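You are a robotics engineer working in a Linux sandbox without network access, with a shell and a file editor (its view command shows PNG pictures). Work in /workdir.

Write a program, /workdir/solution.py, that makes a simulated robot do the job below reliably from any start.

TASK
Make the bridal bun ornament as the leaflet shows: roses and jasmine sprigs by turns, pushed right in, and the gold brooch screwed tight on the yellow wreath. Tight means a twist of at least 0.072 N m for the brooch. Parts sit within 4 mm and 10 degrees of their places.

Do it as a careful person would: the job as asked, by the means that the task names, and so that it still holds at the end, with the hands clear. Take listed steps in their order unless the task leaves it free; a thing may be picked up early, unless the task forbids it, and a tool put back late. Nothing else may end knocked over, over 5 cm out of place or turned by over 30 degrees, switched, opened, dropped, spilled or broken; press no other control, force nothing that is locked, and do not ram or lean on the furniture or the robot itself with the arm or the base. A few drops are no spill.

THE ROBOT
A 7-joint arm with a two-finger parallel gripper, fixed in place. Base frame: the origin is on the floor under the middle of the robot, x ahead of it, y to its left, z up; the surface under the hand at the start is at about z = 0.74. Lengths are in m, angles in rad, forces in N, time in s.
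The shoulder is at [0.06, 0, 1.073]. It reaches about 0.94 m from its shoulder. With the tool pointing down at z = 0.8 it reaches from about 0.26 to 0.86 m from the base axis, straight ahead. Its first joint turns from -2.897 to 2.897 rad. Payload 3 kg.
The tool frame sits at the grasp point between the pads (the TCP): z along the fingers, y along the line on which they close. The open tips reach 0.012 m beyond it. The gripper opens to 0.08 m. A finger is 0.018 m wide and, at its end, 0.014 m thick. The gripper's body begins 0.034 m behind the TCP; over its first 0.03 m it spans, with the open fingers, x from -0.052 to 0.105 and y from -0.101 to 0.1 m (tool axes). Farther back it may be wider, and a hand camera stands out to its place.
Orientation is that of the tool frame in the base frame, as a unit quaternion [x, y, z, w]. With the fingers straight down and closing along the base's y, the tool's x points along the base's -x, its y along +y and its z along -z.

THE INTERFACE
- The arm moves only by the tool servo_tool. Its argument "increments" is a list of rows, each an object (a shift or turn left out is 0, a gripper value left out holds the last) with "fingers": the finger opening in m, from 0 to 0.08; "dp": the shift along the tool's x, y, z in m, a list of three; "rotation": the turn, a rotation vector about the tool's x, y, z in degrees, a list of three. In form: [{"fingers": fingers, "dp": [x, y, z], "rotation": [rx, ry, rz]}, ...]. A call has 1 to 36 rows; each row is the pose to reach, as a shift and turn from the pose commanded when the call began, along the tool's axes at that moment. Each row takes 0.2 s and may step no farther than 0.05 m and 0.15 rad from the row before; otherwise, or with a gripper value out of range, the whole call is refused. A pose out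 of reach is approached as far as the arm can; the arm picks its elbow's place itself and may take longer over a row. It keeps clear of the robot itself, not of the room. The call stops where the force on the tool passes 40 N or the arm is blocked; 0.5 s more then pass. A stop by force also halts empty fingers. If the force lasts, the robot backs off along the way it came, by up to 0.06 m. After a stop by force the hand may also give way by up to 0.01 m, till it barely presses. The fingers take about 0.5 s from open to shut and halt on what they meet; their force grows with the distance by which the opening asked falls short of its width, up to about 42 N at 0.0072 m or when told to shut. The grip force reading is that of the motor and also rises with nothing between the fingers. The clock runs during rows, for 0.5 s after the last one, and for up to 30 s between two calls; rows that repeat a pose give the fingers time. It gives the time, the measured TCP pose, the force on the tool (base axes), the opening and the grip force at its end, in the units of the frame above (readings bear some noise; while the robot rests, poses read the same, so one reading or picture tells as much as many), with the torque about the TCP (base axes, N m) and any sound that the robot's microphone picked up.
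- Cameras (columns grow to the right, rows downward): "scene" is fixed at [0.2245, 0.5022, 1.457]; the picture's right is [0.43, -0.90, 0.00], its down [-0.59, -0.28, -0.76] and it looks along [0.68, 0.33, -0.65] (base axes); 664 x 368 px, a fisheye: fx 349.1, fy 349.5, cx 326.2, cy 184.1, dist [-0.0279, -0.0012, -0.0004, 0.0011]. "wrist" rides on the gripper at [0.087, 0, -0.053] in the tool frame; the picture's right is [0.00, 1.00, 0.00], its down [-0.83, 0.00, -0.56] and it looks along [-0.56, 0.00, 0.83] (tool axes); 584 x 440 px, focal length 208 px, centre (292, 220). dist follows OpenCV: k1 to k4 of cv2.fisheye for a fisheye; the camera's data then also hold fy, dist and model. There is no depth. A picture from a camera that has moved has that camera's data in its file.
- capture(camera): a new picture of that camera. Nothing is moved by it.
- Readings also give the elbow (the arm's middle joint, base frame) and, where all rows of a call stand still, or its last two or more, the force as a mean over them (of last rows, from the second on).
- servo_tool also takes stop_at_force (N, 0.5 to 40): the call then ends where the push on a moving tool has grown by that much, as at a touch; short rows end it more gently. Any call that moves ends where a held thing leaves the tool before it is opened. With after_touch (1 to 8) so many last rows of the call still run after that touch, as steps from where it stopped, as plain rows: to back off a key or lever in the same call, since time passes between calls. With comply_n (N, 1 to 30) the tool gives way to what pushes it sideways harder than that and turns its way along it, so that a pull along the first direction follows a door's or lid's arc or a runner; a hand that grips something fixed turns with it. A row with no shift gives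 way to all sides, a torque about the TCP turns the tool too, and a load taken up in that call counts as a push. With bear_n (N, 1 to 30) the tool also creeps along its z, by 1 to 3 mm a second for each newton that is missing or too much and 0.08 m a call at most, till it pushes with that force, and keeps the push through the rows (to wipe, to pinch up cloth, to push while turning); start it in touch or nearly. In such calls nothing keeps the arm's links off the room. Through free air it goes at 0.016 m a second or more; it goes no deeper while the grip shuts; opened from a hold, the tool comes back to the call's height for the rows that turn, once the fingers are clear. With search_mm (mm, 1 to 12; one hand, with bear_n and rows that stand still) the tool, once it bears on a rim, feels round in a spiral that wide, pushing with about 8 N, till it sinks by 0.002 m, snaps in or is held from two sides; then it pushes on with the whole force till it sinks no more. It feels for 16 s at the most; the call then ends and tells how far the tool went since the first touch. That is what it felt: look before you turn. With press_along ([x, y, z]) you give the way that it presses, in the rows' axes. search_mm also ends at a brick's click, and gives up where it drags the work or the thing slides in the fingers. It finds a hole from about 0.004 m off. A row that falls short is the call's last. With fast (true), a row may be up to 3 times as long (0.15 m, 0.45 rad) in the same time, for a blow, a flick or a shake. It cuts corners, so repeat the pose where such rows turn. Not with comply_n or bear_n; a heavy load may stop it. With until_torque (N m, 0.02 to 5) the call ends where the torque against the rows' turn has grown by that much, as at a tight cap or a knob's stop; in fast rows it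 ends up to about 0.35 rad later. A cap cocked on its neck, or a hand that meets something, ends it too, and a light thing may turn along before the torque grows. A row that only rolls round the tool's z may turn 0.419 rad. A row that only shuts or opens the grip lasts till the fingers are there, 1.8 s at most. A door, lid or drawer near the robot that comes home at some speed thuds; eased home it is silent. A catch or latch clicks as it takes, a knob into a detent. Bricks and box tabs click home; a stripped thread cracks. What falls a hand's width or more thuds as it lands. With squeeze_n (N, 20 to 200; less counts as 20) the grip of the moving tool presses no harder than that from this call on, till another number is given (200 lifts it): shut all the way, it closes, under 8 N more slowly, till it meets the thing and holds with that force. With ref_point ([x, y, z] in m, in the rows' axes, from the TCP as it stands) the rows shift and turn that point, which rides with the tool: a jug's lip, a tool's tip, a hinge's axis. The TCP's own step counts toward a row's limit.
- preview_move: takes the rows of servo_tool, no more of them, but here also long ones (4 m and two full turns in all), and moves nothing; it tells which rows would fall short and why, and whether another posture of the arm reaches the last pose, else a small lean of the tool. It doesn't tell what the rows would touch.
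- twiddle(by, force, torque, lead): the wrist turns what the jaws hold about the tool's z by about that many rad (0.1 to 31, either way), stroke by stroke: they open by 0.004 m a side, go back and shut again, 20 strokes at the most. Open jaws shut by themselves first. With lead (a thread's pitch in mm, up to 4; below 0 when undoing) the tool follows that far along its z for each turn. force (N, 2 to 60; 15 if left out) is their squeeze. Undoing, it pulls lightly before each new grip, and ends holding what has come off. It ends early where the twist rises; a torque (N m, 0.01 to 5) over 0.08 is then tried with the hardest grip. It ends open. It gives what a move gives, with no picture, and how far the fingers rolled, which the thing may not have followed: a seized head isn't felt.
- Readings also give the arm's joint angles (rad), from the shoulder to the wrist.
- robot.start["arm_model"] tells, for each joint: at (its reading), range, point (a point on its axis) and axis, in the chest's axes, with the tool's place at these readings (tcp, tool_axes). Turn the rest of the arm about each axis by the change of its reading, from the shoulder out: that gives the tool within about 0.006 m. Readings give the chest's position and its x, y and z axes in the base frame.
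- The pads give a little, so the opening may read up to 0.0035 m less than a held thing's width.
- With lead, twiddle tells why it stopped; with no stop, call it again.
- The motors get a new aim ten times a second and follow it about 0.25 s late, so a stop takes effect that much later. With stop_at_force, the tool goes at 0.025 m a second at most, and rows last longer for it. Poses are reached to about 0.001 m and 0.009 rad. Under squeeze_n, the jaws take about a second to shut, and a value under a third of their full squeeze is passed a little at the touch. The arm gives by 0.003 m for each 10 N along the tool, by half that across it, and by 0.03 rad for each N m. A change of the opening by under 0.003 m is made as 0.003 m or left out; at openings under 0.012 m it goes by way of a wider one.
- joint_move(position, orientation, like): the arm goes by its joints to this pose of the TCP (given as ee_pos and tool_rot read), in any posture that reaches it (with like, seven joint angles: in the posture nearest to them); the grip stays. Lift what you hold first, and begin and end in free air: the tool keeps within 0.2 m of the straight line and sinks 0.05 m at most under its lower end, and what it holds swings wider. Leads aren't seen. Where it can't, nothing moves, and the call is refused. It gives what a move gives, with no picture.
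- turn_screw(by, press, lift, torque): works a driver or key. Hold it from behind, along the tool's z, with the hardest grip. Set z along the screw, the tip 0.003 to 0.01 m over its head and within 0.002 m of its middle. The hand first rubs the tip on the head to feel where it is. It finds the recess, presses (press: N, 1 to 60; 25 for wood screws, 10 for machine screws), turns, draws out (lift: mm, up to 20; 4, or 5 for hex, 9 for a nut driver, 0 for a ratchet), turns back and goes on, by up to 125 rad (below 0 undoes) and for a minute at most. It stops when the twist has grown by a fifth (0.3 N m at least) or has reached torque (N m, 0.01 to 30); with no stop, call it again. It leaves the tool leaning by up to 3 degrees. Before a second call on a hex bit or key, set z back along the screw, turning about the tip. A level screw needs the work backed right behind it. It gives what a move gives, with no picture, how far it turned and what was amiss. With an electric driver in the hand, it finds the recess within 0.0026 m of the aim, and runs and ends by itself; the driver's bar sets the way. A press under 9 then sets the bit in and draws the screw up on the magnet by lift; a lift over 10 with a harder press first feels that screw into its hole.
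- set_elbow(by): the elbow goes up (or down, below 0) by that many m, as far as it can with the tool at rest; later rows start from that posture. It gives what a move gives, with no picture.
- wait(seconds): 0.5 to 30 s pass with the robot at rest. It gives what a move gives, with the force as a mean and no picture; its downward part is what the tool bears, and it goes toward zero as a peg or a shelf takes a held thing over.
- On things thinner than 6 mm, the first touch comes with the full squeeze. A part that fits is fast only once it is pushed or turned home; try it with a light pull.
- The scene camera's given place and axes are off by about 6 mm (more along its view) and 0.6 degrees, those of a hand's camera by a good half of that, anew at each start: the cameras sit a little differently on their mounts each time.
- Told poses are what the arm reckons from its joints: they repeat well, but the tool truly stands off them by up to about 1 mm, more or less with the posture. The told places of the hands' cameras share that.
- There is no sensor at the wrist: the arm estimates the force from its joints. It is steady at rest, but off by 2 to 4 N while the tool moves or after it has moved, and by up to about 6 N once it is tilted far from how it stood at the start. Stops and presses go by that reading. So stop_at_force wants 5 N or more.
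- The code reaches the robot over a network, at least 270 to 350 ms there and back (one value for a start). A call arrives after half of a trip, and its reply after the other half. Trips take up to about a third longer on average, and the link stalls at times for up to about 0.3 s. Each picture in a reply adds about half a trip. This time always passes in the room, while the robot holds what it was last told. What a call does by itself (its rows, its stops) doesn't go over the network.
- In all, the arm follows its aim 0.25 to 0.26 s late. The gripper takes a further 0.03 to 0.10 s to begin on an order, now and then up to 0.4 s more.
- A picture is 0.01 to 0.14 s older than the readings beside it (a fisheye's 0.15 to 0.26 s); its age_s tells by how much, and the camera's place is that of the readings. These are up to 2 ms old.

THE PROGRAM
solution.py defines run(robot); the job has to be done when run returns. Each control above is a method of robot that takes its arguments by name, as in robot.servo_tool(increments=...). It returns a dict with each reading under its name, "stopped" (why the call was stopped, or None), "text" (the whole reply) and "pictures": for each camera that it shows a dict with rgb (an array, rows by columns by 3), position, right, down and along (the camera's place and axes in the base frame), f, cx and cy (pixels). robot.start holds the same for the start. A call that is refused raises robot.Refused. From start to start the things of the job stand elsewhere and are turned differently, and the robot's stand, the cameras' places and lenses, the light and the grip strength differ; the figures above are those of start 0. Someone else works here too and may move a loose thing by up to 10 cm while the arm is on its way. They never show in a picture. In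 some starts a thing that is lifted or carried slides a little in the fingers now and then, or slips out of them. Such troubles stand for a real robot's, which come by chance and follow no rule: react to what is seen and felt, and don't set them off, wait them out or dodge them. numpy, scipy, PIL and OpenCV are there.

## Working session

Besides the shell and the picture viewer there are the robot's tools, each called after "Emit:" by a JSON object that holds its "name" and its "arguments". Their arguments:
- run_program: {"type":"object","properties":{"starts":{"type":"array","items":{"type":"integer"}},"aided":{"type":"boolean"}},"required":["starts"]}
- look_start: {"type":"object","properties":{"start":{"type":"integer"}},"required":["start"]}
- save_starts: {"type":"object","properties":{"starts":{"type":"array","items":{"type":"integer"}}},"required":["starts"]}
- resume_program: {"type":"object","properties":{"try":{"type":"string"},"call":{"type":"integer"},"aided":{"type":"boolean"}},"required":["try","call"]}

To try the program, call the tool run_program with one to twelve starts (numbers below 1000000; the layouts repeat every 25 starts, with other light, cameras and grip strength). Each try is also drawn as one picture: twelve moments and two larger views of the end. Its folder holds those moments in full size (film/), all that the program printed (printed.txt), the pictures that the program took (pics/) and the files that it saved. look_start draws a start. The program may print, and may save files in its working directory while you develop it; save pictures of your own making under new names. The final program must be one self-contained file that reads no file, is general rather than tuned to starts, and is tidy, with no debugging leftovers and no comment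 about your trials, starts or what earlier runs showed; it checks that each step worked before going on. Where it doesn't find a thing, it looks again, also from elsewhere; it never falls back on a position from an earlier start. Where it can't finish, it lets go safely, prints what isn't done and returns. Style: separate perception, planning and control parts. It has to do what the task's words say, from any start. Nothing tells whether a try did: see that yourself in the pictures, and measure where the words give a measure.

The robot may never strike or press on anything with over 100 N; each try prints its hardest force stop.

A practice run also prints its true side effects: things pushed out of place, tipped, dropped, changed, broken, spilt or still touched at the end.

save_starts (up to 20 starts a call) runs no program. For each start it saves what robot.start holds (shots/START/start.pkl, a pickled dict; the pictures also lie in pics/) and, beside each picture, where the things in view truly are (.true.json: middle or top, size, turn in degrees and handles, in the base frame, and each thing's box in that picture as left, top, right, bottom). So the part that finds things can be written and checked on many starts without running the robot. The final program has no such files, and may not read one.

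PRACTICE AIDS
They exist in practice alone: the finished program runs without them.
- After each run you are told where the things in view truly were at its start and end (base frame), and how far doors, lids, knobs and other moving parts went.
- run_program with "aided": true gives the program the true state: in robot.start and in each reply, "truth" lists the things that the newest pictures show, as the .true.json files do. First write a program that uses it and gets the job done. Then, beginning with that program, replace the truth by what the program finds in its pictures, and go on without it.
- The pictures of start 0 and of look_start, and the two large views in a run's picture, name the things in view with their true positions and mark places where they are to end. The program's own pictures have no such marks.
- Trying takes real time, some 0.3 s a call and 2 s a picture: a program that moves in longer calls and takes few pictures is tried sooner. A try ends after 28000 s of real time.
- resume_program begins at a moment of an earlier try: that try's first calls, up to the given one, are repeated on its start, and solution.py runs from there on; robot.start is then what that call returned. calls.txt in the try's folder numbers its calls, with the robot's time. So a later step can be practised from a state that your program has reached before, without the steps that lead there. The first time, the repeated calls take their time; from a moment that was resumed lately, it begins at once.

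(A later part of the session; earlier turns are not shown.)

```bash
cd /workdir && cat src/24_grasp.py dev/rt.py dev/fake.py dev/ed.py
```

```text
@dataclass
class Grip:
    """A way to hold a part: the part in the tool's frame, how wide it is between the fingers,
    their opening while they hold it and beforehand, and what speaks against holding it so."""
    held: Part
    width: float
    pinch: float
    opening: float
    cost: float


@dataclass
class Placing:
    """Where a held part is let go: the part there, the tool's pose, the shift from there to
    where the last straight move begins, the fingers' opening after, and the seat if it is one."""
    part: Part
    pose: np.ndarray
    back: np.ndarray
    opening: float
    cost: float
    seat: object = None

    def way(self):
        return np.array([shifted(self.pose, share * self.back) for share in (1.0, 0.5, 0.0)])


@dataclass
class Pick:
    """A part, how it is to be gripped and the tool's pose for that."""
    part: Part
    grip: Grip
    pose: np.ndarray
    cost: float

    def way(self):
        return np.array([shifted(self.pose, share * HOVER * UP) for share in (1.0, 0.5, 0.0)])


def holding_poses(held, part, rolls):
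    """The tool's poses that put the held part where `part` is, one for each roll about its
    axis; at no roll the tool stands the most upright."""
    inner = np.column_stack([*across(held.axis), held.axis])
    outer = np.column_stack([*across(part.axis), part.axis])
    rotations = outer @ turn(np.outer(np.add(rolls, np.pi), UP)) @ inner.T
    return frame(rotations, part.centre - rotations @ held.centre)


def aligned(pose, held, part):
    """The pose nearest to the given one that puts the held part where `part` is."""
    axis = pose[:3, :3] @ held.axis
    rotation = turn(unit(np.cross(axis, part.axis)) * angle_between(axis, part.axis)) @ pose[:3, :3]
    return frame(rotation, part.centre - rotation @ held.centre)


def grips_of(kind, slant):
    """The square grips of a part whose underside points `slant` off the fingers, towards the
    camera: deep and shallow ones, with more and with less room."""
    how, grips = HANDLING[kind], []
    for depth, shallow in how.depths:
        held = Part(kind, depth * UP, -turn([0.0, slant, 0.0]) @ UP)
        if np.min(held.balls[:, 2] - held.balls[:, 3]) > PALM:
            grips += [Grip(held, how.width, how.pinch, opening, shallow + narrow) for opening, narrow in how.openings]
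    return grips


def square_picks(arm, obstacles, part):
    """The square picks of a part that there is room and reach for."""
    slants = SLANTS if part.kind in PIN_KINDS else SLANTS[np.abs(SLANTS) < 0.6]
    grips, picks = [grip for slant in slants for grip in grips_of(part.kind, slant)], []
    for opening in {grip.opening for grip in grips}:
        tries = []
        for grip in (grip for grip in grips if grip.opening == opening):
            poses = holding_poses(grip.held, part, FINE_ROLLS)
            tries += [(grip, pose) for pose in poses[(poses[:, 2, 2] < -0.5) & (np.abs(poses[:, 2, 1]) < 0.36)]]
        if tries:
            poses = np.array([pose for _, pose in tries])
            costs = pose_costs(arm, obstacles, poses, (opening, grips[0].pinch), PICK_ROOM, HOVER * UP)
            costs += 4 * np.abs(poses[:, 2, 1]) + [grip.cost for grip, _ in tries]
            picks += [Pick(part, *tries[k], costs[k]) for k in ranked(costs)]
    return picks


def makeshift_poses(pin, tries):
    """The tool's poses for makeshift grips of a pin's head, and what speaks against each. A
    fingertip may push the stalk aside a little."""
    yaw, pitch, cant, offset, depth = tries.T
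    rotations = tool_rotation(yaw, pitch[:, None] * heading(yaw) + cant[:, None] * heading(yaw + np.pi / 2))
    skew = rotations[:, :, 1] @ pin.axis
    heads = np.column_stack([offset, -(HEAD_TOP + CALYX_FOOT) / 2 * skew ** 3, depth])
    poses = frame(rotations, pin.centre - (rotations @ heads[..., None])[..., 0])
    aside = -Obstacles([], pin.balls[-5:]).hand_gap(poses, 0.034)
    costs = (np.interp(depth, (0.0065, 0.009, 0.013, 0.017), (0.2, 1.2, 3.0, 7.0)) + 200 * np.abs(offset)
             + 4 * np.abs(cant) + np.minimum(6 * np.abs(skew), 3.0) + 400 * np.maximum(aside, 0))
    return poses, np.where(aside < 0.004, costs, np.inf)


def makeshift_picks(arm, obstacles, pin):
    """Picks of a pin's head from any side, by a search that homes in on what room there is."""
    how, chance = HANDLING[pin.kind], np.random.default_rng(0)
    tries = chance.uniform(*MAKESHIFT_BOUNDS, (6000, 5))
    for least, spread in ((-0.008, 0.05), (-0.004, 0.03), (-0.002, 0.02), (-0.0005, 0.01)):
        poses, doubts = makeshift_poses(pin, tries)
        costs = pose_costs(arm, obstacles, poses, (how.openings[-1][0], how.pinch), (least, 0.004), HOVER * UP)
        kept = tries[ranked(costs + 0.15 * doubts)[:250]]
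        if not len(kept):
            return []
        young = chance.choice(kept, 1000) + chance.normal(0, spread, (1000, 5)) * [3, 2, 1.5, 0.04, 0.04]
        tries = np.vstack([kept, np.clip(young, *MAKESHIFT_BOUNDS)])
    poses, doubts = makeshift_poses(pin, tries)
    picks = []
    for opening, narrow in how.openings:
        costs = pose_costs(arm, obstacles, poses, (opening, how.pinch), PICK_ROOM, HOVER * UP) + doubts + narrow
        picks += [Pick(pin, Grip(pin.moved(np.linalg.inv(poses[k])), how.width, how.pinch, opening, doubts[k]),
                       poses[k], costs[k]) for k in ranked(costs)[:40]]
    return picks


def seated_part(bench, seat):
    """The part that belongs in a seat, pushed right home."""
    if seat in SEATED_TOPS:
        return Part(seat, SEATED_TOPS[seat] * UP, UP).moved(bench.bun)
    mouths, axes = eyelets()
    return Part(PIN_KINDS[seat % 2], mouths[seat] + SEATED_HEIGHT * axes[seat], axes[seat]).moved(bench.bun)


def can_seat(grip):
    """Whether a grip holds a part squarely and pointing ahead: a pin with its stem in the
    camera's sight, and the brooch right along the tool."""
    x, y, z = -grip.held.axis
    if grip.held.kind in PIN_KINDS:
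        return abs(y) < 0.2 and z > 0.3 and x > -0.25 and grip.held.centre[2] < 0.011
    return z > (0.995 if grip.held.kind == "brooch" else 0.8)


def seatings(arm, obstacles, bench, grip, seats):
    """The ways to bring a held part to one of the seats, the best first. Where the fingers
    don't fit between its neighbours, it is let go before it is home."""
    how, placings = HANDLING[grip.held.kind], []
    for seat, (short, cost) in product(seats if can_seat(grip) else (), how.shortfalls):
        home = seated_part(bench, seat)
        part, back = home.raised(short), (how.stages[0] - short) * home.axis
        poses = holding_poses(grip.held, part, ROLLS)
        poses = poses[poses[:, 2, 2] < -0.45]
        if len(poses):
            costs = pose_costs(arm, obstacles, poses, (how.release,), how.room, back)
            costs += cost + 1 + poses[:, 2, 2]
            placings += [Placing(part, poses[k], back, how.release, costs[k], seat)
                         for k in ranked(costs)[:18 // len(seats)]]
    return sorted(placings, key=lambda placing: placing.cost)


def resting_places(arm, obstacles, bench, kind):
    """Clear spots on the board where a part is easy to take up for the bun, as (cost, spot,
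    the level direction that its axis should have)."""
    spots = table_grid(bench.board, 0.0)[::10, ::10].reshape(-1, 3)
    spots = spots[np.all(np.abs(local(bench.board, spots)[:, :2]) < BOARD_HALF - 0.022, axis=1)]
    grip, places = grips_of(kind, np.radians(40) if kind in PIN_KINDS else 0.0)[-2], []
    room = np.min(cdist(spots, obstacles.balls[:, :3]) - obstacles.balls[:, 3], axis=1) - grip.width / 2
    spots, room = spots[room > 0.015], room[room > 0.015]
    for way in heading(np.radians(np.arange(0, 360, 20))):
        part, pose = laid(grip.held, 0 * UP, way, *HANDLING[kind].layings[0][:2])
        costs = pose_costs(arm, obstacles, shifted(pose, spots), (grip.width + 0.023,), (0.0005, 0.004))
        costs += ramp(-room, -0.037, -0.015)
        if kind in PIN_KINDS:
            tips = spots + part.at(PIN_TIP)
            costs[(obstacles.gap(tips) < 0.012) | (bench.floor_at(tips) < bench.board[2, 3])] = np.inf
        places += [(costs[k], spots[k], way) for k in ranked(costs)[:2]]
    return places


def laid(held, spot, way, rise, height):
    """A held part over a spot with its axis risen from the level `way`, and the tool's pose."""
    rise = np.radians(rise)
    part = Part(held.kind, spot + height * UP, unit((np.cos(rise) + 1e-4) * way + np.sin(rise) * UP))
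    return part, holding_poses(held, part, [0.0])[0]


def layings(arm, obstacles, grip, places):
    """The ways to lay a held part down in one of the resting places, the best first."""
    opening = grip.width + 0.012
    placings = [Placing(*laid(grip.held, spot, way, rise, height), HOVER * UP, opening, cost + doubt)
                for (cost, spot, way), (rise, height, doubt) in product(places, HANDLING[grip.held.kind].layings)]
    placings = [placing for placing in placings if placing.pose[2, 2] < -0.5]
    if not placings:
        return []
    poses = np.array([placing.pose for placing in placings])
    costs = pose_costs(arm, obstacles, poses, (opening,), (0.001, 0.005))
    costs += [placing.cost for placing in placings]
    return [replace(placings[k], cost=costs[k]) for k in ranked(costs)]


def likeness(pose, others):
    """How many of the other poses are much like this one."""
    steps = np.linalg.inv(pose) @ np.reshape(others, (-1, 4, 4))
    return np.sum((norm(steps[:, :3, 3]) < 0.012) & (np.trace(steps, axis1=1, axis2=2) > 3.9))


def with_sequels(arm, obstacles, bench, picks, seats, places):
    """The picks, the best first, costed with the best that can follow each: bringing the part
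    to a seat, or else laying it down for a better grip in one of the places."""
    plans, sequels, best = [], {}, np.inf
    for pick in sorted(picks, key=lambda pick: pick.cost):
        key = (can_seat(pick.grip), *np.round(pick.grip.held.axis / 0.05))
        if key not in sequels and pick.cost < best + 1:
            follow, extra = seatings(arm, obstacles, bench, pick.grip, seats), 0.0
            if not follow and pick.cost + REGRIP_COST < best + 1:
                follow, extra = layings(arm, obstacles, pick.grip, places), REGRIP_COST
            sequels[key] = follow[0].cost + extra if follow else np.inf
        cost = pick.cost + sequels.get(key, np.inf)
        if np.isfinite(cost):
            plans.append(replace(pick, cost=cost))
            best = min(best, cost)
    return sorted(plans, key=lambda pick: pick.cost)


def pressings(arm, obstacles, part):
    """The ways to set the fingertips on a seated part, the best first: shut on a pin's head,
    and astride the post on the wreath."""
    top, opening, slants = (HEAD_TOP, 0.0, (0, -10, 10, -20, 20)) if part.kind in PIN_KINDS else (0.0, 0.012, (0,))
    placings, back = [], 0.024 * part.axis
    for slant in np.radians(slants):
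        tips = Part(part.kind, FINGERTIP * UP, -turn([0, slant, 0]) @ UP)
        poses = holding_poses(tips.raised(-top), part, ROLLS)
        costs = pose_costs(arm, obstacles, poses, (opening,), (0.002, 0.007), back) + 8 * abs(slant)
        placings += [Placing(part, poses[k], back, opening, costs[k]) for k in ranked(costs)]
    return placings


def nearest_first(arm, pose, options):
    """Picks or placings in the order of their cost, with the way there and the wrist's turn added."""
    def effort(option):
        start, end = pose_states(arm, np.array([pose, option.pose]))
        return option.cost + 0.15 * abs(end[3] - start[3]) + 2 * norm(end[:3] - start[:3])
    return sorted(options, key=effort)
# runtime dev helpers: loads src, logs views and calls
exec(open('/workdir/dev/lib.py').read())
import traceback
LOG=[];DBG=open('dbg.txt','w');T0=time.time();ST={}
def dbg(*a): print(*a,file=DBG,flush=True)
def mm(v,d=1): return str(np.round(np.array(v)*1000,d).tolist() if d else np.round(np.array(v)*1000).astype(int).tolist()).replace(' ','')
def caller(skip=('follow','slide','travel','go_to','look','_v','set_fingers','_note','call','<listcomp>','feel_to','_feel','close_ups')):
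    f=sys._getframe(1)
    while f.f_code.co_name in skip: f=f.f_back
    return f.f_code.co_name
def truth_err(p,truth,R=np.eye(3)):
    if not truth or not any(p.kind in t['name'] for t in truth): return ''
    e,dt,tt=match(p,truth);return f'TRUE err {mm(e@R/1000)} dtilt {dt:.0f} ({tt})'
def _v(self):
    reply=self.robot.capture(camera='wrist')
    v=View(reply['pictures']['wrist'],self.camera,self.pose,self.opening)
    J=ST.get('job');B=J and J.scout.bench
    o={'pictures':{'wrist':reply['pictures']['wrist']},'truth':reply.get('truth'),'last':{k:x for k,x in self.reply.items() if k not in('truth','pictures')},'held':self.held and (self.held.kind,self.held.centre,self.held.axis),
       'bun':B and B.bun,'board':B and B.board,'taken':J and set(J.scout.taken),'loose':J and [(p.kind,p.centre,p.axis) for p in J.scout.loose]}
    v.n=len(LOG);v.truth=reply.get('truth');LOG.append((caller(),o))
    dbg('  view',v.n,caller())
    return v
Rig.view=_v
_n=Rig.note
def _note(self,r):
    _n(self,r);self.reply=r
    extra=[l for l in r.get('text','').split('\n') if l.split(':')[0] not in r and l.strip()] if hasattr(self,'began') else ''
    self.began=1;aim=getattr(self,'aim',None);e=''
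    if aim is not None: d=np.linalg.inv(self.pose)@aim;e=f'err {mm(d[:3,3])} {np.degrees(norm(rotvec_of(d[:3,:3]))):.1f}'
    dbg(f"  {r['clock']:.1f} {caller()} w{self.opening*1000:.1f}/{self.squeeze} F{mm(np.array(r['force'])/1000,0)} {e}",(r.get('stopped') or '')[:90],r.get('sound',''),r.get('fingers rolled',''),extra or '')
Rig.note=_note
_fo=Rig.follow
def follow(self,poses,*a,**k):
    self.aim=poses[-1]
    try: return _fo(self,poses,*a,**k)
    finally: self.aim=None
Rig.follow=follow
def gname(g):
    h=getattr(g,'held',g)
    return 'a%.0f'%np.degrees(np.arctan2(-h.axis[0],-h.axis[2]))+('k%.0f'%np.degrees(np.arcsin(-h.axis[1])) if abs(h.axis[1])>.02 else '')+'d%.0f'%(h.centre[2]*1000)
def clock(): return f"{ST['job'].rig.reply['clock']:.0f}s v{len(LOG)}"
_go=Job.go_to
def go_to(self,options,*a):
    p=_go(self,options,*a);B=self.scout.bench;tilt=round(np.degrees(angle_between(p.part.axis,UP)));lean=round(np.degrees(angle_between(p.pose[:3,2],-UP)))
    if isinstance(p,Pick): dbg(clock(),'TAKE',p.part.kind,mm(local(B.board,p.part.centre),0),'tilt',tilt,gname(p.grip),f'c{p.cost:.1f} lean {lean}',truth_err(p.part,LOG[-1][1]['truth']))
    else: dbg(clock(),caller(('go_to',)).upper(),p.seat if p.seat is not None else mm(local(B.board,p.part.centre),0),'tilt',tilt,f'c{p.cost:.1f} lean {lean} back {norm(p.back)*1000:.0f}')
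    return p
Job.go_to=go_to
_gl=glimpse;_fp=fit_pin
def fit_pin(*a,**k):
    ST['fit']=r=_fp(*a,**k);return r
def glimpse(view,bench,part,others):
    r=_gl(view,bench,part,others);s='';q=r
    if part.kind in PIN_KINDS: q=ST['fit'][0];s='%.2f %.2f'%ST['fit'][1:3]
    T=np.linalg.inv(view.tool)
    if q: s+=f' d{mm((q.centre-part.centre)@view.tool[:3,:3])} {gname(part.moved(T))}>{gname(q.moved(T))}'
    dbg(' glimpse',view.n,'held' if isinstance(view,PinchedView) else 'hover','ok' if r else 'NONE',s,truth_err(part,view.truth,view.tool[:3,:3]))
    return r
_pb=Scout.place_bun
def place_bun(self,views,guess):
    r=_pb(self,views,guess);d=np.linalg.inv(guess)@self.bench.bun
    dbg(' bun',len(views),r and (mm(d[:3,3]),round(float(np.degrees(np.arctan2(d[1,0],d[0,0]))),1)));return r
Scout.place_bun=place_bun
_cs=Scout.check_seats
def check_seats(self,*a):
    was=set(self.taken);r=_cs(self,*a)
    dbg(clock(),'SEATS',' '.join(f'{k}:{v*1000:.1f}' for k,v in self.offsets.items()),'GONE %s'%(was-self.taken) if was-self.taken else '')
    return r
Scout.check_seats=check_seats
_sv=Scout.survey
def survey(self):
    _sv(self);dbg(clock(),'SURVEY missing',self.missing())
Scout.survey=survey
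def _si(self,*a): dbg(clock(),'SETBACK',*a)
Setback.__init__=_si
def save(scout):
    pickle.dump(LOG,open('log.pkl','wb'))
    if scout.bench: pickle.dump(({k:v for k,v in vars(scout.bench).items() if k!='fixtures'},[dict(kind=p.kind,centre=p.centre,axis=p.axis) for p in scout.loose],vars(scout.rig.camera),{k:v for k,v in scout.rig.robot.start.items() if k!='pictures'}),open('world.pkl','wb'))
_ji=Job.__init__
def _init(self,robot): _ji(self,robot);ST['job']=self
Job.__init__=_init
_run=run
def run(robot):
    try: _run(robot)
    finally:
        j=ST['job'];save(j.scout);dbg(clock(),'END real',round(time.time()-T0),'cpu',round(time.process_time()),'taken',len(j.scout.taken),'tight',j.tight)
def resumed(robot,run,view):
    w=pickle.load(open(f'/workdir/runs/{run}/world.pkl','rb'));o=pickle.load(open(f'/workdir/runs/{run}/log.pkl','rb'))[view][1]
    for k,v in w[3].items(): robot.start.setdefault(k,v)
    j=Job(robot);s=j.scout;s.bench=Bench(**{**w[0],'bun':o['bun'],'board':o['board']});s.loose=[Part(*p) for p in o['loose']];s.taken=set(o['taken']);s.calibrated=True;vars(j.rig.camera).update(w[2])
    return j
# kinematics-only run of the whole job on saved worlds
exec(open('/workdir/dev/t3.py').read().split("def one")[0])
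import io,contextlib,collections
class Fake:
    class Refused(Exception): pass
    def __init__(s,start):
        s.start=start;s.arm=Arm(start);s.q=np.array(start['joint angles']);s.pose=s.arm.chain(s.q[None])[0][0];s.w=.08;s.t=0
    def R(s,st=None): return dict(tool_rot=Rotation.from_matrix(s.pose[:3,:3]).as_quat(),ee_pos=s.pose[:3,3],grip_width=s.w,grip_force=3,stopped=st,**{'joint angles':s.q})
    def servo_tool(s,increments,**k):
        assert 1<=len(increments)<=36
        b=s.pose;prev=np.eye(4)
        for r in increments:
            d=frame(turn(np.radians(r.get('rotation',[0,0,0]))),r.get('dp',[0,0,0]));a,c=strides(np.array([prev,d]));assert a<.05 and c<.15,(a,c);prev=d
            s.q=np.clip(s.arm.solve((b@d)[None],s.q[None],3)[0][0],s.arm.low,s.arm.high);s.w=r.get('fingers',s.w);s.t+=.2
        s.pose=s.arm.chain(s.q[None])[0][0];s.t+=.85;return s.R()
    def set_elbow(s,by):
        q=s.arm.postures(s.pose[None])[0][0];s.t+=2
        for _ in range(20): s.q=s.arm.solve(s.pose[None],(s.q+.1*(q-s.q)*[1,1,1,0,0,0,0])[None],3)[0][0]
        return s.R()
    def twiddle(s,**k): s.t+=80;return s.R('torque asked for')
class NV:
    def shows(s,p): return np.ones(1)
Rig.view=lambda s:NV();Rig.pinched=lambda s,v:v
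glimpse=lambda v,b,p,o:p;find_seated=lambda v,b,p,o:p;find_again=lambda v,b,p,o:p
Scout.place_bun=lambda *a:True;Scout.gather=lambda *a:None
def one(run):
    w=pickle.load(open(f'/workdir/runs/{run}/world.pkl','rb'));B,P,arm=world(run);f=Fake(w[3]);j=Job(f);s=j.scout;out=[];t0=time.time()
    s.bench,s.loose,s.calibrated=B,P,True;s.lost=s.missing();s.tour(BACK_STOPS)
    go=j.go_to;ld=j.lay_down
    def go_to(o,*a):
        p=go(o,*a)
        if isinstance(p,Pick): out.append(' '+p.part.kind[0]+'%.0f'%p.cost)
        elif p.seat is not None: out.append('>%s(%s,%.1f)'%(str(p.seat)[0],gname(j.rig.grip)[1:],p.cost))
        return p
    def lay_down():
        ld();p=s.loose[-1]
        if p.kind in PIN_KINDS and p.axis[2]>-.5: s.loose[-1]=Part(p.kind,np.array([*p.centre[:2],B.board[2,3]+.0133]),unit(p.axis*[1,1,0]))
    j.go_to=go_to;j.lay_down=lay_down
    Setback.__init__=lambda e,m:out.append('!'+sys._getframe(2).f_code.co_name+'/'+sys._getframe(3).f_code.co_name+':'+m[-12:])
    with contextlib.redirect_stdout(io.StringIO()): j.work()
    return run[9:]+''.join(out)[:600]+' | %d %.0fs cpu %.0f'%(len(s.taken),f.t,time.time()-t0)
MAX_SETBACKS=4;MAX_STEPS=28
if __name__=='__main__':
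    from multiprocessing import Pool
    A={r.split('start')[1]:r for r in open('/workdir/dev/all.txt').read().split()}
    for s in Pool(2).imap(one,[A[k] for k in sys.argv[1:]]): print(s,flush=True)
def sub(f,a,b,n=1):
    f=_p(f);s=open(f).read();assert a in s,(f,a);open(f,'w').write(s.replace(a,b,n))
def cut(f,a,b,new):
    f=_p(f);s=open(f).read();i=s.index(a);j=s.index(b,i) if b else len(s);open(f,'w').write(s[:i]+new+s[j:])
def add(f,new): open(_p(f),'a').write(new)
def _p(f):
    import glob
    return glob.glob(f'/workdir/src/{f:02d}_*')[0] if isinstance(f,int) else '/workdir/'+f
```

```bash
cd /workdir && cat src/12_scene.py
```

```text
@dataclass(eq=False)
class Part:
    """A loose part: the middle of what is gripped, and its axis towards its show side."""
    kind: str
    centre: np.ndarray
    axis: np.ndarray

    def at(self, place):
        return self.centre + np.multiply.outer(place, self.axis)

    def raised(self, by):
        return Part(self.kind, self.at(by), self.axis)

    def moved(self, pose):
        return Part(self.kind, carry(pose, self.centre), pose[:3, :3] @ self.axis)

    @cached_property
    def balls(self):
        """Balls (x, y, z, radius) that fill the part."""
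        plane = np.array([*across(self.axis), self.axis])
        return np.array([[*(self.at(place) + spread * spoke), radius]
                         for place, spread, radius, count in BULK[self.kind]
                         for spoke in heading(np.arange(count) * 2 * np.pi / count) @ plane])


@dataclass
class Bench:
    """What stays put: the frames of the board and the bun, the table's left, right and front
    edges in the board's frame, the frame at the middle of the leaflet's foot, and the spots
    where other things lie."""
    board: np.ndarray
    bun: np.ndarray
    edges: tuple = (-0.45, 0.45, -0.2)
    leaflet: np.ndarray = None
    clutter: np.ndarray = field(default_factory=lambda: np.zeros((0, 3)))

    @cached_property
    def fixtures(self):
        """Balls that fill the bun, the holders and the stands of the wreath and the brooch."""
        stands = [[*spot, 0.009] for spot in carry(self.board, STANDS)]
        return np.vstack([bun_balls(self.bun), holder_balls(self.board), stands])

    def floor_at(self, points):
        """The height of the board or the table under the points."""
        on_board = np.all(np.abs(local(self.board, points)[..., :2]) < BOARD_HALF, axis=-1)
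        return self.board[2, 3] - BOARD_THICK * ~on_board

    def is_open(self, points, inset=-0.01):
        """Which points lie over the table, off the leaflet and off other things."""
        x, y, _ = np.moveaxis(local(self.board, points), -1, 0)
        free = (x > self.edges[0] + inset) & (x < self.edges[1] - inset) & (y > self.edges[2] + inset)
        along, behind, _ = np.moveaxis(local(self.leaflet, points), -1, 0)
        free &= (np.abs(along) > LEAFLET_WIDTH / 2) | (behind < 0.002)
        if len(self.clutter):
            free &= KDTree(self.clutter[:, :2]).query(points[..., :2])[0] > 0.026
        return free


CELL, SWING_ARM = 0.0025, 0.03
TABLE_LEVELS, BUN_LEVELS = (-0.002, 0.012, 0.026, 0.042), (0.06, 0.075, 0.09)


def table_grid(board, height):
    """A level grid of points over the board and the table round it, indexed by x and y."""
    x, y = np.arange(-0.65, 0.65, CELL), np.arange(-0.3, 0.34, CELL)
    return carry(board, np.stack(np.meshgrid(x, y, [height], indexing="ij"), -1)[:, :, 0])


def seen_from_above(view, grid):
    coarse = view.shows(grid[::2, ::2]) & (angle_between(view.eye - grid[::2, ::2], UP) < 1.0)
    return np.kron(coarse, np.ones((2, 2)))[:grid.shape[0], :grid.shape[1]]


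def disc(radius, cell=CELL):
    span = np.arange(-int(radius / cell), int(radius / cell) + 1) * cell
    return (np.hypot(*np.meshgrid(span, span)) <= radius).astype(np.uint8)


def largest_patch(mask):
    labels, count = ndimage.label(mask)
    return labels == 1 + np.argmax(np.bincount(labels.ravel())[1:]) if count else mask


def large_patches(mask, area):
    labels, _ = ndimage.label(mask)
    return (labels > 0) & (np.bincount(labels.ravel())[labels] * CELL ** 2 > area)


def find_leaflet(flat, paper):
    """The leaflet's frame from the near edge of the paper; `flat` is the grid of the mask
    `paper` in the board's frame, and so is the result. None if no such edge shows."""
    paper = cv2.morphologyEx(np.uint8(paper & (flat[..., 1] > BOARD_HALF[1] + 0.008)),
                             cv2.MORPH_CLOSE, disc(0.005))
    paper = large_patches(paper, 0.002)
    columns = np.flatnonzero(paper.any(1))
    edge = flat[columns, paper[columns].argmax(1)]
    if len(edge) * CELL < LEAFLET_WIDTH / 2:
        return None
    best = None
    for yaw in np.radians(np.arange(-30, 30.1, 0.5)):
        depth = edge @ heading(yaw + np.pi / 2)
        close = np.abs(depth[:, None] - depth) < 0.003
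        on_line = close[close.sum(1).argmax()]
        if best is None or on_line.sum() > best.sum():
            best = on_line
    foot = edge[best]
    if len(foot) * CELL < LEAFLET_WIDTH / 2:
        return None
    slope, offset = np.polyfit(foot[:, 0], foot[:, 1], 1)
    half = LEAFLET_WIDTH / 2 / np.hypot(1, slope)
    covered = np.sum(np.abs(foot[:, 0] - flat[:, :1, 0]) < half + CELL, axis=1)
    x = flat[covered == covered.max(), 0, 0].mean()
    return frame(turn(np.arctan(slope) * UP), [x, offset + slope * x - CELL, -BOARD_THICK])


def assumed_leaflet(board):
    """Where to fear the leaflet while it hasn't been seen: right behind the board."""
    return board @ frame(np.eye(3), [0.0, BOARD_HALF[1] + 0.02, -BOARD_THICK])


def behind_leaflet(eye, points, leaflet, margin):
    eye, points = local(leaflet, eye), local(leaflet, points)
    facing = np.array([0.0, np.cos(LEAFLET_LEAN), -np.sin(LEAFLET_LEAN)])
    depth, eye_depth = points @ facing + margin, eye @ facing + margin
    share = -eye_depth / np.maximum(depth - eye_depth, 1e-6)
    along = eye[0] + share * (points[..., 0] - eye[0])
    return (depth > 0) & (np.abs(along) < LEAFLET_WIDTH / 2 + 2 * margin)


def survey_bench(views, board, bun):
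    """Maps the table's edges, the leaflet and whatever else lies on the table."""
    grid = table_grid(board, -BOARD_THICK)
    flat = local(board, grid)
    seen = np.array([seen_from_above(view, grid) for view in views])

    def shown(tint):
        shades = [view.sample(grid, view.tints[tint]) for view in views]
        return (seen * shades).sum(0) / np.maximum(seen.sum(0), 1)

    wood, paper = shown("wood"), shown("white")
    on_board = np.all(np.abs(flat[..., :2]) < BOARD_HALF + 0.02, axis=-1)
    table = largest_patch(cv2.morphologyEx(np.uint8((wood > 0.4) | on_board), cv2.MORPH_OPEN,
                                           disc(0.008)) > 0)
    xs = flat[table.sum(1) * CELL > 0.1, 0, 0]
    ys = flat[0, table.sum(0) * CELL > 0.4, 1]
    leaflet = find_leaflet(flat, (paper > 0.6) & (np.abs(flat[..., 0]) < BOARD_HALF[0] + 0.05))
    bench = Bench(board, bun, (xs[0], xs[-1], ys[0]),
                  assumed_leaflet(board) if leaflet is None else board @ leaflet)
    seen = seen * [~behind_leaflet(view.eye, grid, bench.leaflet, 0.006) for view in views]
    foreign = (shown("wood") < 0.3) & seen.any(0) & ~on_board & bench.is_open(grid)
    large = large_patches(cv2.morphologyEx(np.uint8(foreign), cv2.MORPH_OPEN, disc(0.008)), 0.005)
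    bench.clutter = grid[::8, ::8][large[::8, ::8]]
    return bench


def bun_balls(bun):
    """Balls (x, y, z, radius) that fill the bun, its base and its post."""
    def ring(count, spread, height, radius):
        centres = heading(np.arange(count) * 2 * np.pi / count) * spread + height * UP
        return np.column_stack([carry(bun, centres), np.full(count, radius)])
    return np.vstack([ring(20, 0.028, 0.028, 0.034), ring(1, 0.0, 0.014, 0.05),
                      ring(28, 0.06, 0.004, 0.009)]
                     + [ring(1, 0.0, POST_HEIGHT - drop, 0.003) for drop in (0.002, 0.007, 0.012)])


def holder_balls(board):
    """Balls that fill the holders."""
    sides = heading(np.arange(6) * np.pi / 3) * 0.006 - 0.003 * UP
    one = np.vstack([np.column_stack([sides, np.full(6, 0.004)]),
                     [[0, 0, -0.01, 0.0095], [0, 0, -0.02, 0.0095]]])
    return np.vstack([one + [*top, 0.0] for top in carry(board, HOLDERS)])


def behind_balls(eye, points, balls):
    """Which points one of the balls hides from the eye."""
    ways = points - eye
    lengths = norm(ways)[..., None]
    offsets = balls[:, :3] - eye
    along = np.minimum((ways / lengths) @ offsets.T, lengths)
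    reach = 2 * along * ((ways / lengths) @ offsets.T) - along ** 2
    return np.any((np.sum(offsets ** 2, 1) - reach < balls[:, 3] ** 2) & (along > 0), axis=-1)


def in_sight(view, points, bench, others):
    """Which points neither the hand, the bun, the holders nor the other parts hide."""
    balls = np.vstack([bench.fixtures, *(part.balls for part in others)])
    middle = points.reshape(-1, 3).mean(0)
    spread = norm(points - middle).max()
    near = norm(np.cross(balls[:, :3] - view.eye, unit(middle - view.eye))) < spread + balls[:, 3]
    return view.shows(points) & ~behind_balls(view.eye, points, balls[near])


def plain_backdrop(view, bench):
    """The mask of pixels that look at bare table or board, where a part would stand out."""
    if view.backdrop is None:
        rows, columns = view.rgb.shape[:2]
        pixels = np.stack(np.meshgrid(np.arange(0, columns, 2), np.arange(0, rows, 2)), -1) + 0.5
        ground = view.on_level(pixels, bench.board[2, 3] - BOARD_THICK)
        plain = (bench.is_open(ground, 0.003) & view.shows(ground)
                 & ~behind_leaflet(view.eye, ground, bench.leaflet, 0.002))
        view.backdrop = cv2.resize(np.float32(plain), (columns, rows))
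    return view.backdrop


def ring_mean(image, inner, outer, cell=CELL):
    kernel = np.float32(disc(outer, cell))
    if inner > 0:
        hole = disc(inner, cell)
        kernel -= np.pad(hole, (len(kernel) - len(hole)) // 2)
    return cv2.filter2D(np.float32(image), -1, kernel / kernel.sum())


def find_bun(views, board, rotation, taken=()):
    """The bun's frame, roughly: where a large round thing hides the board, and turned from
    the given rotation so that the most eyelets show."""
    grid = table_grid(board, 0.02)
    seen = np.array([seen_from_above(view, grid) for view in views])
    hidden = (seen * [~is_blue(view.sample(grid)) for view in views]).sum(0) / np.maximum(seen.sum(0), 1)
    score = ring_mean(hidden, 0.0, 0.06) - ring_mean(hidden, 0.07, 0.085)
    score[np.any(np.abs(local(board, grid)[..., :2]) > BOARD_HALF - 0.03, axis=-1)] = -1.0
    spot = grid[np.unravel_index(score.argmax(), score.shape)] - 0.02 * UP
    return max((frame(rotation @ turn(yaw * UP), spot) for yaw in np.radians([0, -9, 9, 18])),
               key=lambda bun: sum(len(bun_marks(view, bun, 0.005, taken)) for view in views))


class Layers:
    """The views' tints laid over each other on a few levels above the board."""

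    def __init__(self, views, bench, heights):
        self.bench, self.levels = bench, []
        for height in heights:
            grid = table_grid(bench.board, height)
            sums = {tint: np.zeros((2, *grid.shape[:2]), np.float32)
                    for tint in ("red", "white", "yellow", "green")}
            for view in views:
                pixels = np.float32(view.project(grid))
                weight = seen_from_above(view, grid) * unit(view.eye - grid)[..., 2] ** 4
                plain = weight * cv2.remap(plain_backdrop(view, bench), pixels, None, cv2.INTER_LINEAR)
                for tint, total in sums.items():
                    trust = weight if tint == "green" else plain
                    total += [trust * cv2.remap(view.tints[tint], pixels, None, cv2.INTER_LINEAR), trust]
            self.levels.append((grid, sums))

    def peaks(self, pattern, least):
        """The spots where the views agree on a round pattern, best first, as (score, point).
        The pattern is a list of (weight, tint, inner radius, outer radius)."""
        found, kept = [], []
        for grid, sums in self.levels:
            score = sum(gain * ring_mean(sums[tint][0], inner, outer)
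                        / np.maximum(ring_mean(sums[tint][1], inner, outer), 0.2)
                        for gain, tint, inner, outer in pattern)
            tops = np.argwhere((score == ndimage.maximum_filter(score, 7)) & (score > least))
            found += [(score[i, j], grid[i, j]) for i, j in tops]
        for score, point in sorted(found, key=lambda peak: -peak[0]):
            if self.bench.is_open(point) and all(norm((point - other)[:2]) > 0.016 for _, other in kept):
                kept.append((score, point))
        return kept


class Window:
    """A view's tints on a square round a point, to try many poses of a pin against."""
    CELL, HALF = 0.001, 60

    def __init__(self, view, bench, kind, point, others):
        self.eye, self.span = view.eye, norm(point - view.eye)
        self.axes = np.array([*across(unit(point - view.eye)), unit(point - view.eye)])
        steps = np.arange(-self.HALF, self.HALF + 1) * self.CELL
        grid = point + np.stack(np.meshgrid(steps, steps, indexing="ij"), -1) @ self.axes[:2]
        clear = cv2.resize(np.float32(in_sight(view, grid[::3, ::3], bench, others)), grid.shape[:2])
        bloom, green, stalk = (view.sample(grid, view.tints[tint])
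                               for tint in (OUTLINES[kind][-1][0], "green", "stalk"))
        plain = clear * view.sample(grid, plain_backdrop(view, bench))
        beyond = 0.7 * ring_mean(plain * bloom, 0.015, 0.019, self.CELL)
        self.head = ring_mean(clear * (bloom - 0.4), 0.0, 0.011, self.CELL) - beyond
        self.head_cover = ring_mean(clear * green, 0.0, 0.011, self.CELL)
        self.calyx = ring_mean(clear * (green - 0.3), 0.0, 0.005, self.CELL)
        stalk = clear * np.minimum(1.5 * stalk, 1.0)
        self.stem = (ndimage.gaussian_filter(stalk - 0.15 * clear, 1.0)
                     - ring_mean(stalk, 0.003, 0.005, self.CELL))

    def read(self, image, inner):
        cells = np.rint(inner[..., :2] / inner[..., 2:] * self.span / self.CELL).astype(int)
        cells = np.clip(cells + self.HALF, 0, 2 * self.HALF)
        return image[cells[..., 0], cells[..., 1]]

    def support(self, centres, axes):
        """How well the tints bear out each pin."""
        places = np.array([-0.014, -0.023, -0.026, -0.029, -0.032, -0.035, -0.038, -0.04])
        centres, axes = (centres - self.eye) @ self.axes.T, axes @ self.axes.T
        stalks = axes[:, None] * places[:, None]
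        shown = (stalks[..., 2] < 0) | (norm(stalks[..., :2]) > 0.0115)
        stem = np.mean(shown[:, 1:] * self.read(self.stem, centres[:, None] + stalks[:, 1:]), axis=1)
        calyx = shown[:, 0] * self.read(self.calyx, centres + stalks[:, 0])
        head = self.read(self.head, centres) + ramp(axes[:, 2], 0.3, 1) * self.read(self.head_cover, centres)
        return head + 0.6 * calyx + norm(axes[:, :2]) * stem


def guess_pin(views, bench, kind, point, place, others):
    """The pin that best bears out the views and has the given place on its axis near `point`."""
    windows = [Window(view, bench, kind, point, others) for view in views]
    chance = np.random.default_rng(0)
    points, axes = point[None], UP[None]
    for scatter, swing, kept in ((0.004, 100.0, 150), (0.003, 0.2, 60), (0.002, 0.1, 25), (0.001, 0.05, 1)):
        parents = chance.integers(len(points), size=3000)
        points = points[parents] + chance.normal(0, scatter, (3000, 3))
        axes = unit(axes[parents] + chance.normal(0, swing, (3000, 3)))
        centres, tips = points - place * axes, points + (PIN_TIP - place) * axes
        sunk = (np.maximum(bench.floor_at(centres) + 0.007 - centres[:, 2], 0)
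                + np.maximum(bench.floor_at(tips) - tips[:, 2], 0))
        support = np.average([window.support(centres, axes) for window in windows], axis=0,
                             weights=[1 / window.span for window in windows])
        best = np.argsort(np.minimum(20 * sunk, 0.08) - support)[:kept]
        points, axes = points[best], axes[best]
    return Part(kind, points[0] - place * axes[0], axes[0])


def outline_of(view, part):
    """Points on the part's outline as the view shows it: for each tint the points in
    space and the outward normals in the picture."""
    first, second = across(part.axis)
    angles = np.linspace(0, 2 * np.pi, 36, endpoint=False)
    spokes = np.outer(np.cos(angles), first) + np.outer(np.sin(angles), second)
    pieces = []
    for tint, profile in OUTLINES[part.kind]:
        cloud = np.vstack([part.at(place) + radius * spokes for place, radius in profile])
        hull = cloud[cv2.convexHull(np.float32(view.project(cloud)), returnPoints=False).ravel()]
        corners = view.project(hull)
        sides = np.roll(corners, -1, 0) - corners
        normals = unit(sides[:, ::-1] * [1, -1])
        length = np.concatenate([[0.0], np.cumsum(norm(sides))])
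        steps = np.arange(0.0, length[-1], 1.2)
        k = np.searchsorted(length, steps, side="right") - 1
        share = ((steps - length[k]) / norm(sides)[k])[:, None]
        pieces.append((tint, hull[k] + share * (np.roll(hull, -1, 0) - hull)[k], normals[k],
                       corners, normals))
    bloom_first = (view.eye - part.at(-0.009)) @ part.axis > 0
    outlines = []
    for index, (tint, points, normals, _, _) in enumerate(pieces):
        beyond = view.project(points) + normals
        keep = np.ones(len(points), bool)
        for other, (other_tint, _, _, corners, faces) in enumerate(pieces):
            if other != index and (other_tint == tint or (other > index) == bloom_first):
                keep &= np.max(beyond @ faces.T - np.sum(corners * faces, 1), axis=1) > 0.5
        outlines.append((tint, points[keep], normals[keep]))
    return outlines


def edge_offsets(view, tint, pixels, normals, reach):
    """How far along each normal the tint truly ends (pixels), and how surely."""
    step, lag = 0.5, 3
    offsets = np.arange(-reach - lag * step, reach + (lag + 0.5) * step, step)
    where = pixels[:, None] + offsets[:, None] * normals[:, None]
    shade = view.at_pixels(where, view.tints[tint])
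    change = norm(ndimage.gaussian_filter1d(view.at_pixels(where), 1.2, axis=1, order=1))
    fall = np.maximum(shade[:, :-2 * lag] - shade[:, 2 * lag:], 0)
    nearness = np.exp(-0.5 * (offsets[lag:-lag] / reach) ** 2)
    best = np.argmax(fall * np.sqrt(change[:, lag:-lag]) * nearness, axis=1)
    rows = np.arange(len(pixels))
    window = best[:, None] + np.arange(2 * lag + 1)
    ridge = change[rows[:, None], window]
    ridge = np.maximum(ridge - 0.7 * ridge.max(1, keepdims=True), 0) + 1e-9
    return np.sum(ridge * offsets[window], 1) / ridge.sum(1), ramp(fall[rows, best], 0.1, 0.4)


def outline_gaps(view, part, bench, others, reach):
    """How the edges in a view bear on a pin's pose, for each piece of its outline that shows:
    (is it the stalk, how each point moves with the pose, its gap, its weight, its agreement)."""
    scale = view.focal / norm(view.eye - part.centre)
    for tint, points, normals in outline_of(view, part):
        clear = in_sight(view, points, bench, others) if len(points) else np.zeros(0, bool)
        if tint == "white":
            clear &= view.sample(points, plain_backdrop(view, bench)) > 0.9
        if clear.any():
            points, normals = points[clear], normals[clear]
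            pixels, span = view.project(points), max(reach * scale, 2.0)
            gaps, sure = edge_offsets(view, tint, pixels, normals, span)
            moves = [*np.eye(3), *(np.cross(swing, points - part.centre) / SWING_ARM
                                   for swing in across(part.axis))]
            slopes = np.column_stack([np.sum((view.project(points + 1e-4 * move) - pixels) * normals, 1)
                                      for move in moves]) / 1e-4
            noise = 0.4 + (0.0002 if tint == "stalk" else 0.0006) * scale
            weights = np.sqrt(sure / (1 + (gaps / max(noise, 0.4 * span)) ** 2)) / noise
            yield tint == "stalk", slopes, gaps, weights, sure * (np.abs(gaps) < 0.6 + 2 * noise)


def fit_pin(views, part, bench, others=(), leash=(1.0, 1.0), reaches=(5, 5, 4, 3, 2, 1.5, 1.5)):
    """Fits a pin's outline to the edges in the views, within `reaches` (mm) of it. `leash` says
    how readily it shifts and swings from where it is. Gives the pin, the shares of the head's
    and the stalk's outline that were found, and the number of views that bear it out."""
    first, shares, witnesses = part, [0.0, 0.0], 0
    for reach in reaches:
        pieces = [list(outline_gaps(view, part, bench, others, reach / 1000)) for view in views]
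        if not any(pieces):
            break
        is_stalk, slopes, gaps, weights, hits = zip(*sum(pieces, []))
        swings = np.array(across(part.axis))
        strayed = np.append(part.centre - first.centre,
                            swings @ np.cross(first.axis, part.axis) * SWING_ARM)
        weights, pull = np.concatenate(weights), 1 / np.repeat(leash, (3, 2))
        design = np.vstack([np.vstack(slopes) * weights[:, None], np.diag(pull), np.eye(5) / 0.003])
        wanted = np.concatenate([np.concatenate(gaps) * weights, -pull * strayed, np.zeros(5)])
        change = np.linalg.lstsq(design, wanted, rcond=None)[0]
        part = Part(part.kind, part.centre + change[:3], turn(change[3:] @ swings / SWING_ARM) @ part.axis)
        is_stalk, hits = np.repeat(is_stalk, list(map(len, hits))), np.concatenate(hits)
        shares = [hits[mask].sum() / max(mask.sum(), 1) for mask in (~is_stalk, is_stalk)]
        witnesses = sum(sum(piece[4].sum() for piece in seen) * norm(view.eye - part.centre) / view.focal > 0.015
                        for view, seen in zip(views, pieces))
    return part, *shares, witnesses


def confirm_pin(views, bench, guess, others):
    """The pin that the views show near the guess; None if they show none."""
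    pin, head, stalk, witnesses = fit_pin(views, guess, bench, others)
    if pin.axis[2] > 0.94 and head > 0.8:
        pin, stalk = fit_pin(views, replace(pin, axis=UP), bench, others, (1.0, 1e-6), (2, 1.5))[0], 1.0
    apart = all(norm(pin.centre - other.centre) > 0.018 for other in others)
    return pin if apart and witnesses > 1 and head > 0.65 and stalk > 0.6 else None


def locate_pin(views, bench, kind, point, place, others):
    """The pin that has the given place on its axis near `point`; None if the views show none."""
    views = nearest_views(views, point)
    if len(views) < 2:
        return None
    return confirm_pin(views, bench, guess_pin(views, bench, kind, point, place, others), others)


def find_pins(views, layers, others):
    """The further loose pins that the views show, found by their heads or else by their calyxes."""
    leads, pins = [], []
    for kind, pieces in OUTLINES.items():
        tint = pieces[-1][0]
        pattern = [(1.0, tint, 0.0, 0.009), (-0.8, tint, 0.018, 0.023), (0.5, "green", 0.0, 0.007)]
        leads += [(score, kind, point, 0.0) for score, point in layers.peaks(pattern, 0.45)[:14]]
    leads.sort(key=lambda lead: -lead[0])
    calyxes = layers.peaks([(1.0, "green", 0.0, 0.004), (-1.0, "green", 0.012, 0.018)], 0.3)[:16]
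    leads += [(score, kind, point, -0.014) for score, point in calyxes for kind in OUTLINES]
    for _, kind, point, place in leads:
        known = others + pins
        explained = any(np.any(norm(part.balls[:, :3] - point) < part.balls[:, 3] + 0.006) for part in known)
        x, y, z = local(layers.bench.bun, point)
        if not explained and (np.hypot(x, y) < 0.07) == (z > EYELET_HEIGHT):
            pin = locate_pin(views, layers.bench, kind, point, place, known)
            pins += [] if pin is None else [pin]
    return pins


def triangulate(eyes, points):
    """The point nearest to the rays from the eyes through the points, and each ray's miss."""
    ways = unit(np.array(points) - eyes)
    squash = np.eye(3) - ways[:, :, None] * ways[:, None]
    weights = (0.1 / norm(np.array(points) - eyes)[:, None, None]) ** 2
    middle = np.mean(points, 0)
    pulls = (weights * squash @ (np.array(points) - middle)[..., None]).sum(0)[:, 0]
    point = middle + np.linalg.solve((weights * squash).sum(0) + 1e-4 * np.eye(3), pulls)
    return point, norm(np.cross(ways, point - eyes))


def fit_disc(views, part):
    """The wreath or the brooch placed by the round edges on its top; None unless two views agree."""
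    for reach in (0.007, 0.002):
        sights = [(view, find_circle(view, part.centre, part.axis, radius, reach, contrast))
                  for view in views for radius, contrast in TOP_EDGES[part.kind]]
        sights = [(view, seen) for view, seen in sights if seen is not None]
        if len({view for view, _ in sights}) < 2:
            return None
        centre, misses = triangulate([view.eye for view, _ in sights], [seen for _, seen in sights])
        part = replace(part, centre=centre)
    return part if np.median(misses) < 0.001 else None


def nearest_views(views, point):
    return sorted((view for view in views if view.shows(point)),
                  key=lambda view: norm(view.eye - point))[:6]


def find_disc(views, layers, kind):
    """The wreath or the brooch where the views show it, else None."""
    for (_, centre), rise in product(layers.peaks(FACES[kind], 1.0)[:3], (0.0, 0.007, -0.006)):
        part = fit_disc(nearest_views(views, centre), Part(kind, centre + rise * UP, UP))
        if part is not None:
            return part
    return None


def find_parts(views, bench, known=(), heights=TABLE_LEVELS):
    """The parts that the views show at about these heights, besides the known ones."""
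    layers = Layers(views, bench, heights)
    discs = [find_disc(views, layers, kind) for kind in FACES if all(part.kind != kind for part in known)]
    discs = [part for part in discs if part is not None]
    return discs + find_pins(views, layers, [*known, *discs])


def find_again(views, bench, part, others):
    """A known part as the views show it now; None if it is no longer about there."""
    if part.kind in FACES:
        return fit_disc(views, part)
    return (locate_pin(views, bench, part.kind, part.centre, 0.0, others)
            or confirm_pin(views, bench, part, others))


def glimpse(view, bench, part, others):
    """A part as one view shows it close to where it is expected; None if it isn't there."""
    if part.kind in FACES:
        sights = (find_circle(view, part.centre, part.axis, radius, 0.004, contrast)
                  for radius, contrast in TOP_EDGES[part.kind])
        return next((replace(part, centre=seen) for seen in sights if seen is not None), None)
    pin, head, stalk, _ = fit_pin([view], part, bench, others, (0.0005, 0.0007), (4, 3, 2, 1.5, 1.5))
    return pin if max(head, stalk) > 0.6 else None


def find_seated(views, bench, home, others):
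    """The part that the views show in a seat; None if they show none there."""
    if home.kind in FACES:
        return fit_disc(views, home)
    pin, head, _, witnesses = fit_pin(views, home, bench, others, (1.0, 1e-6))
    return pin if head > 0.5 and witnesses > 1 and all(shows_colour(view, pin) for view in views) else None


def shows_colour(view, part):
    """Whether the part's own colour shows where it should be."""
    _, tint, inner, outer = FACES[part.kind][0] if part.kind in FACES else (1, OUTLINES[part.kind][-1][0], 0, 0.009)
    plane = np.array(across(part.axis if part.kind in FACES else unit(view.eye - part.centre)))
    points = part.centre + (inner + outer) / 2 * heading(np.arange(24) * np.pi / 12)[:, :2] @ plane
    return np.mean(view.sample(points, np.maximum(view.tints[tint], view.tints["green"]))) > 0.4


def offset_of(part, other):
    """How far apart two poses of a part are: the distance and the angle."""
    return norm(part.centre - other.centre), angle_between(part.axis, other.axis)
```

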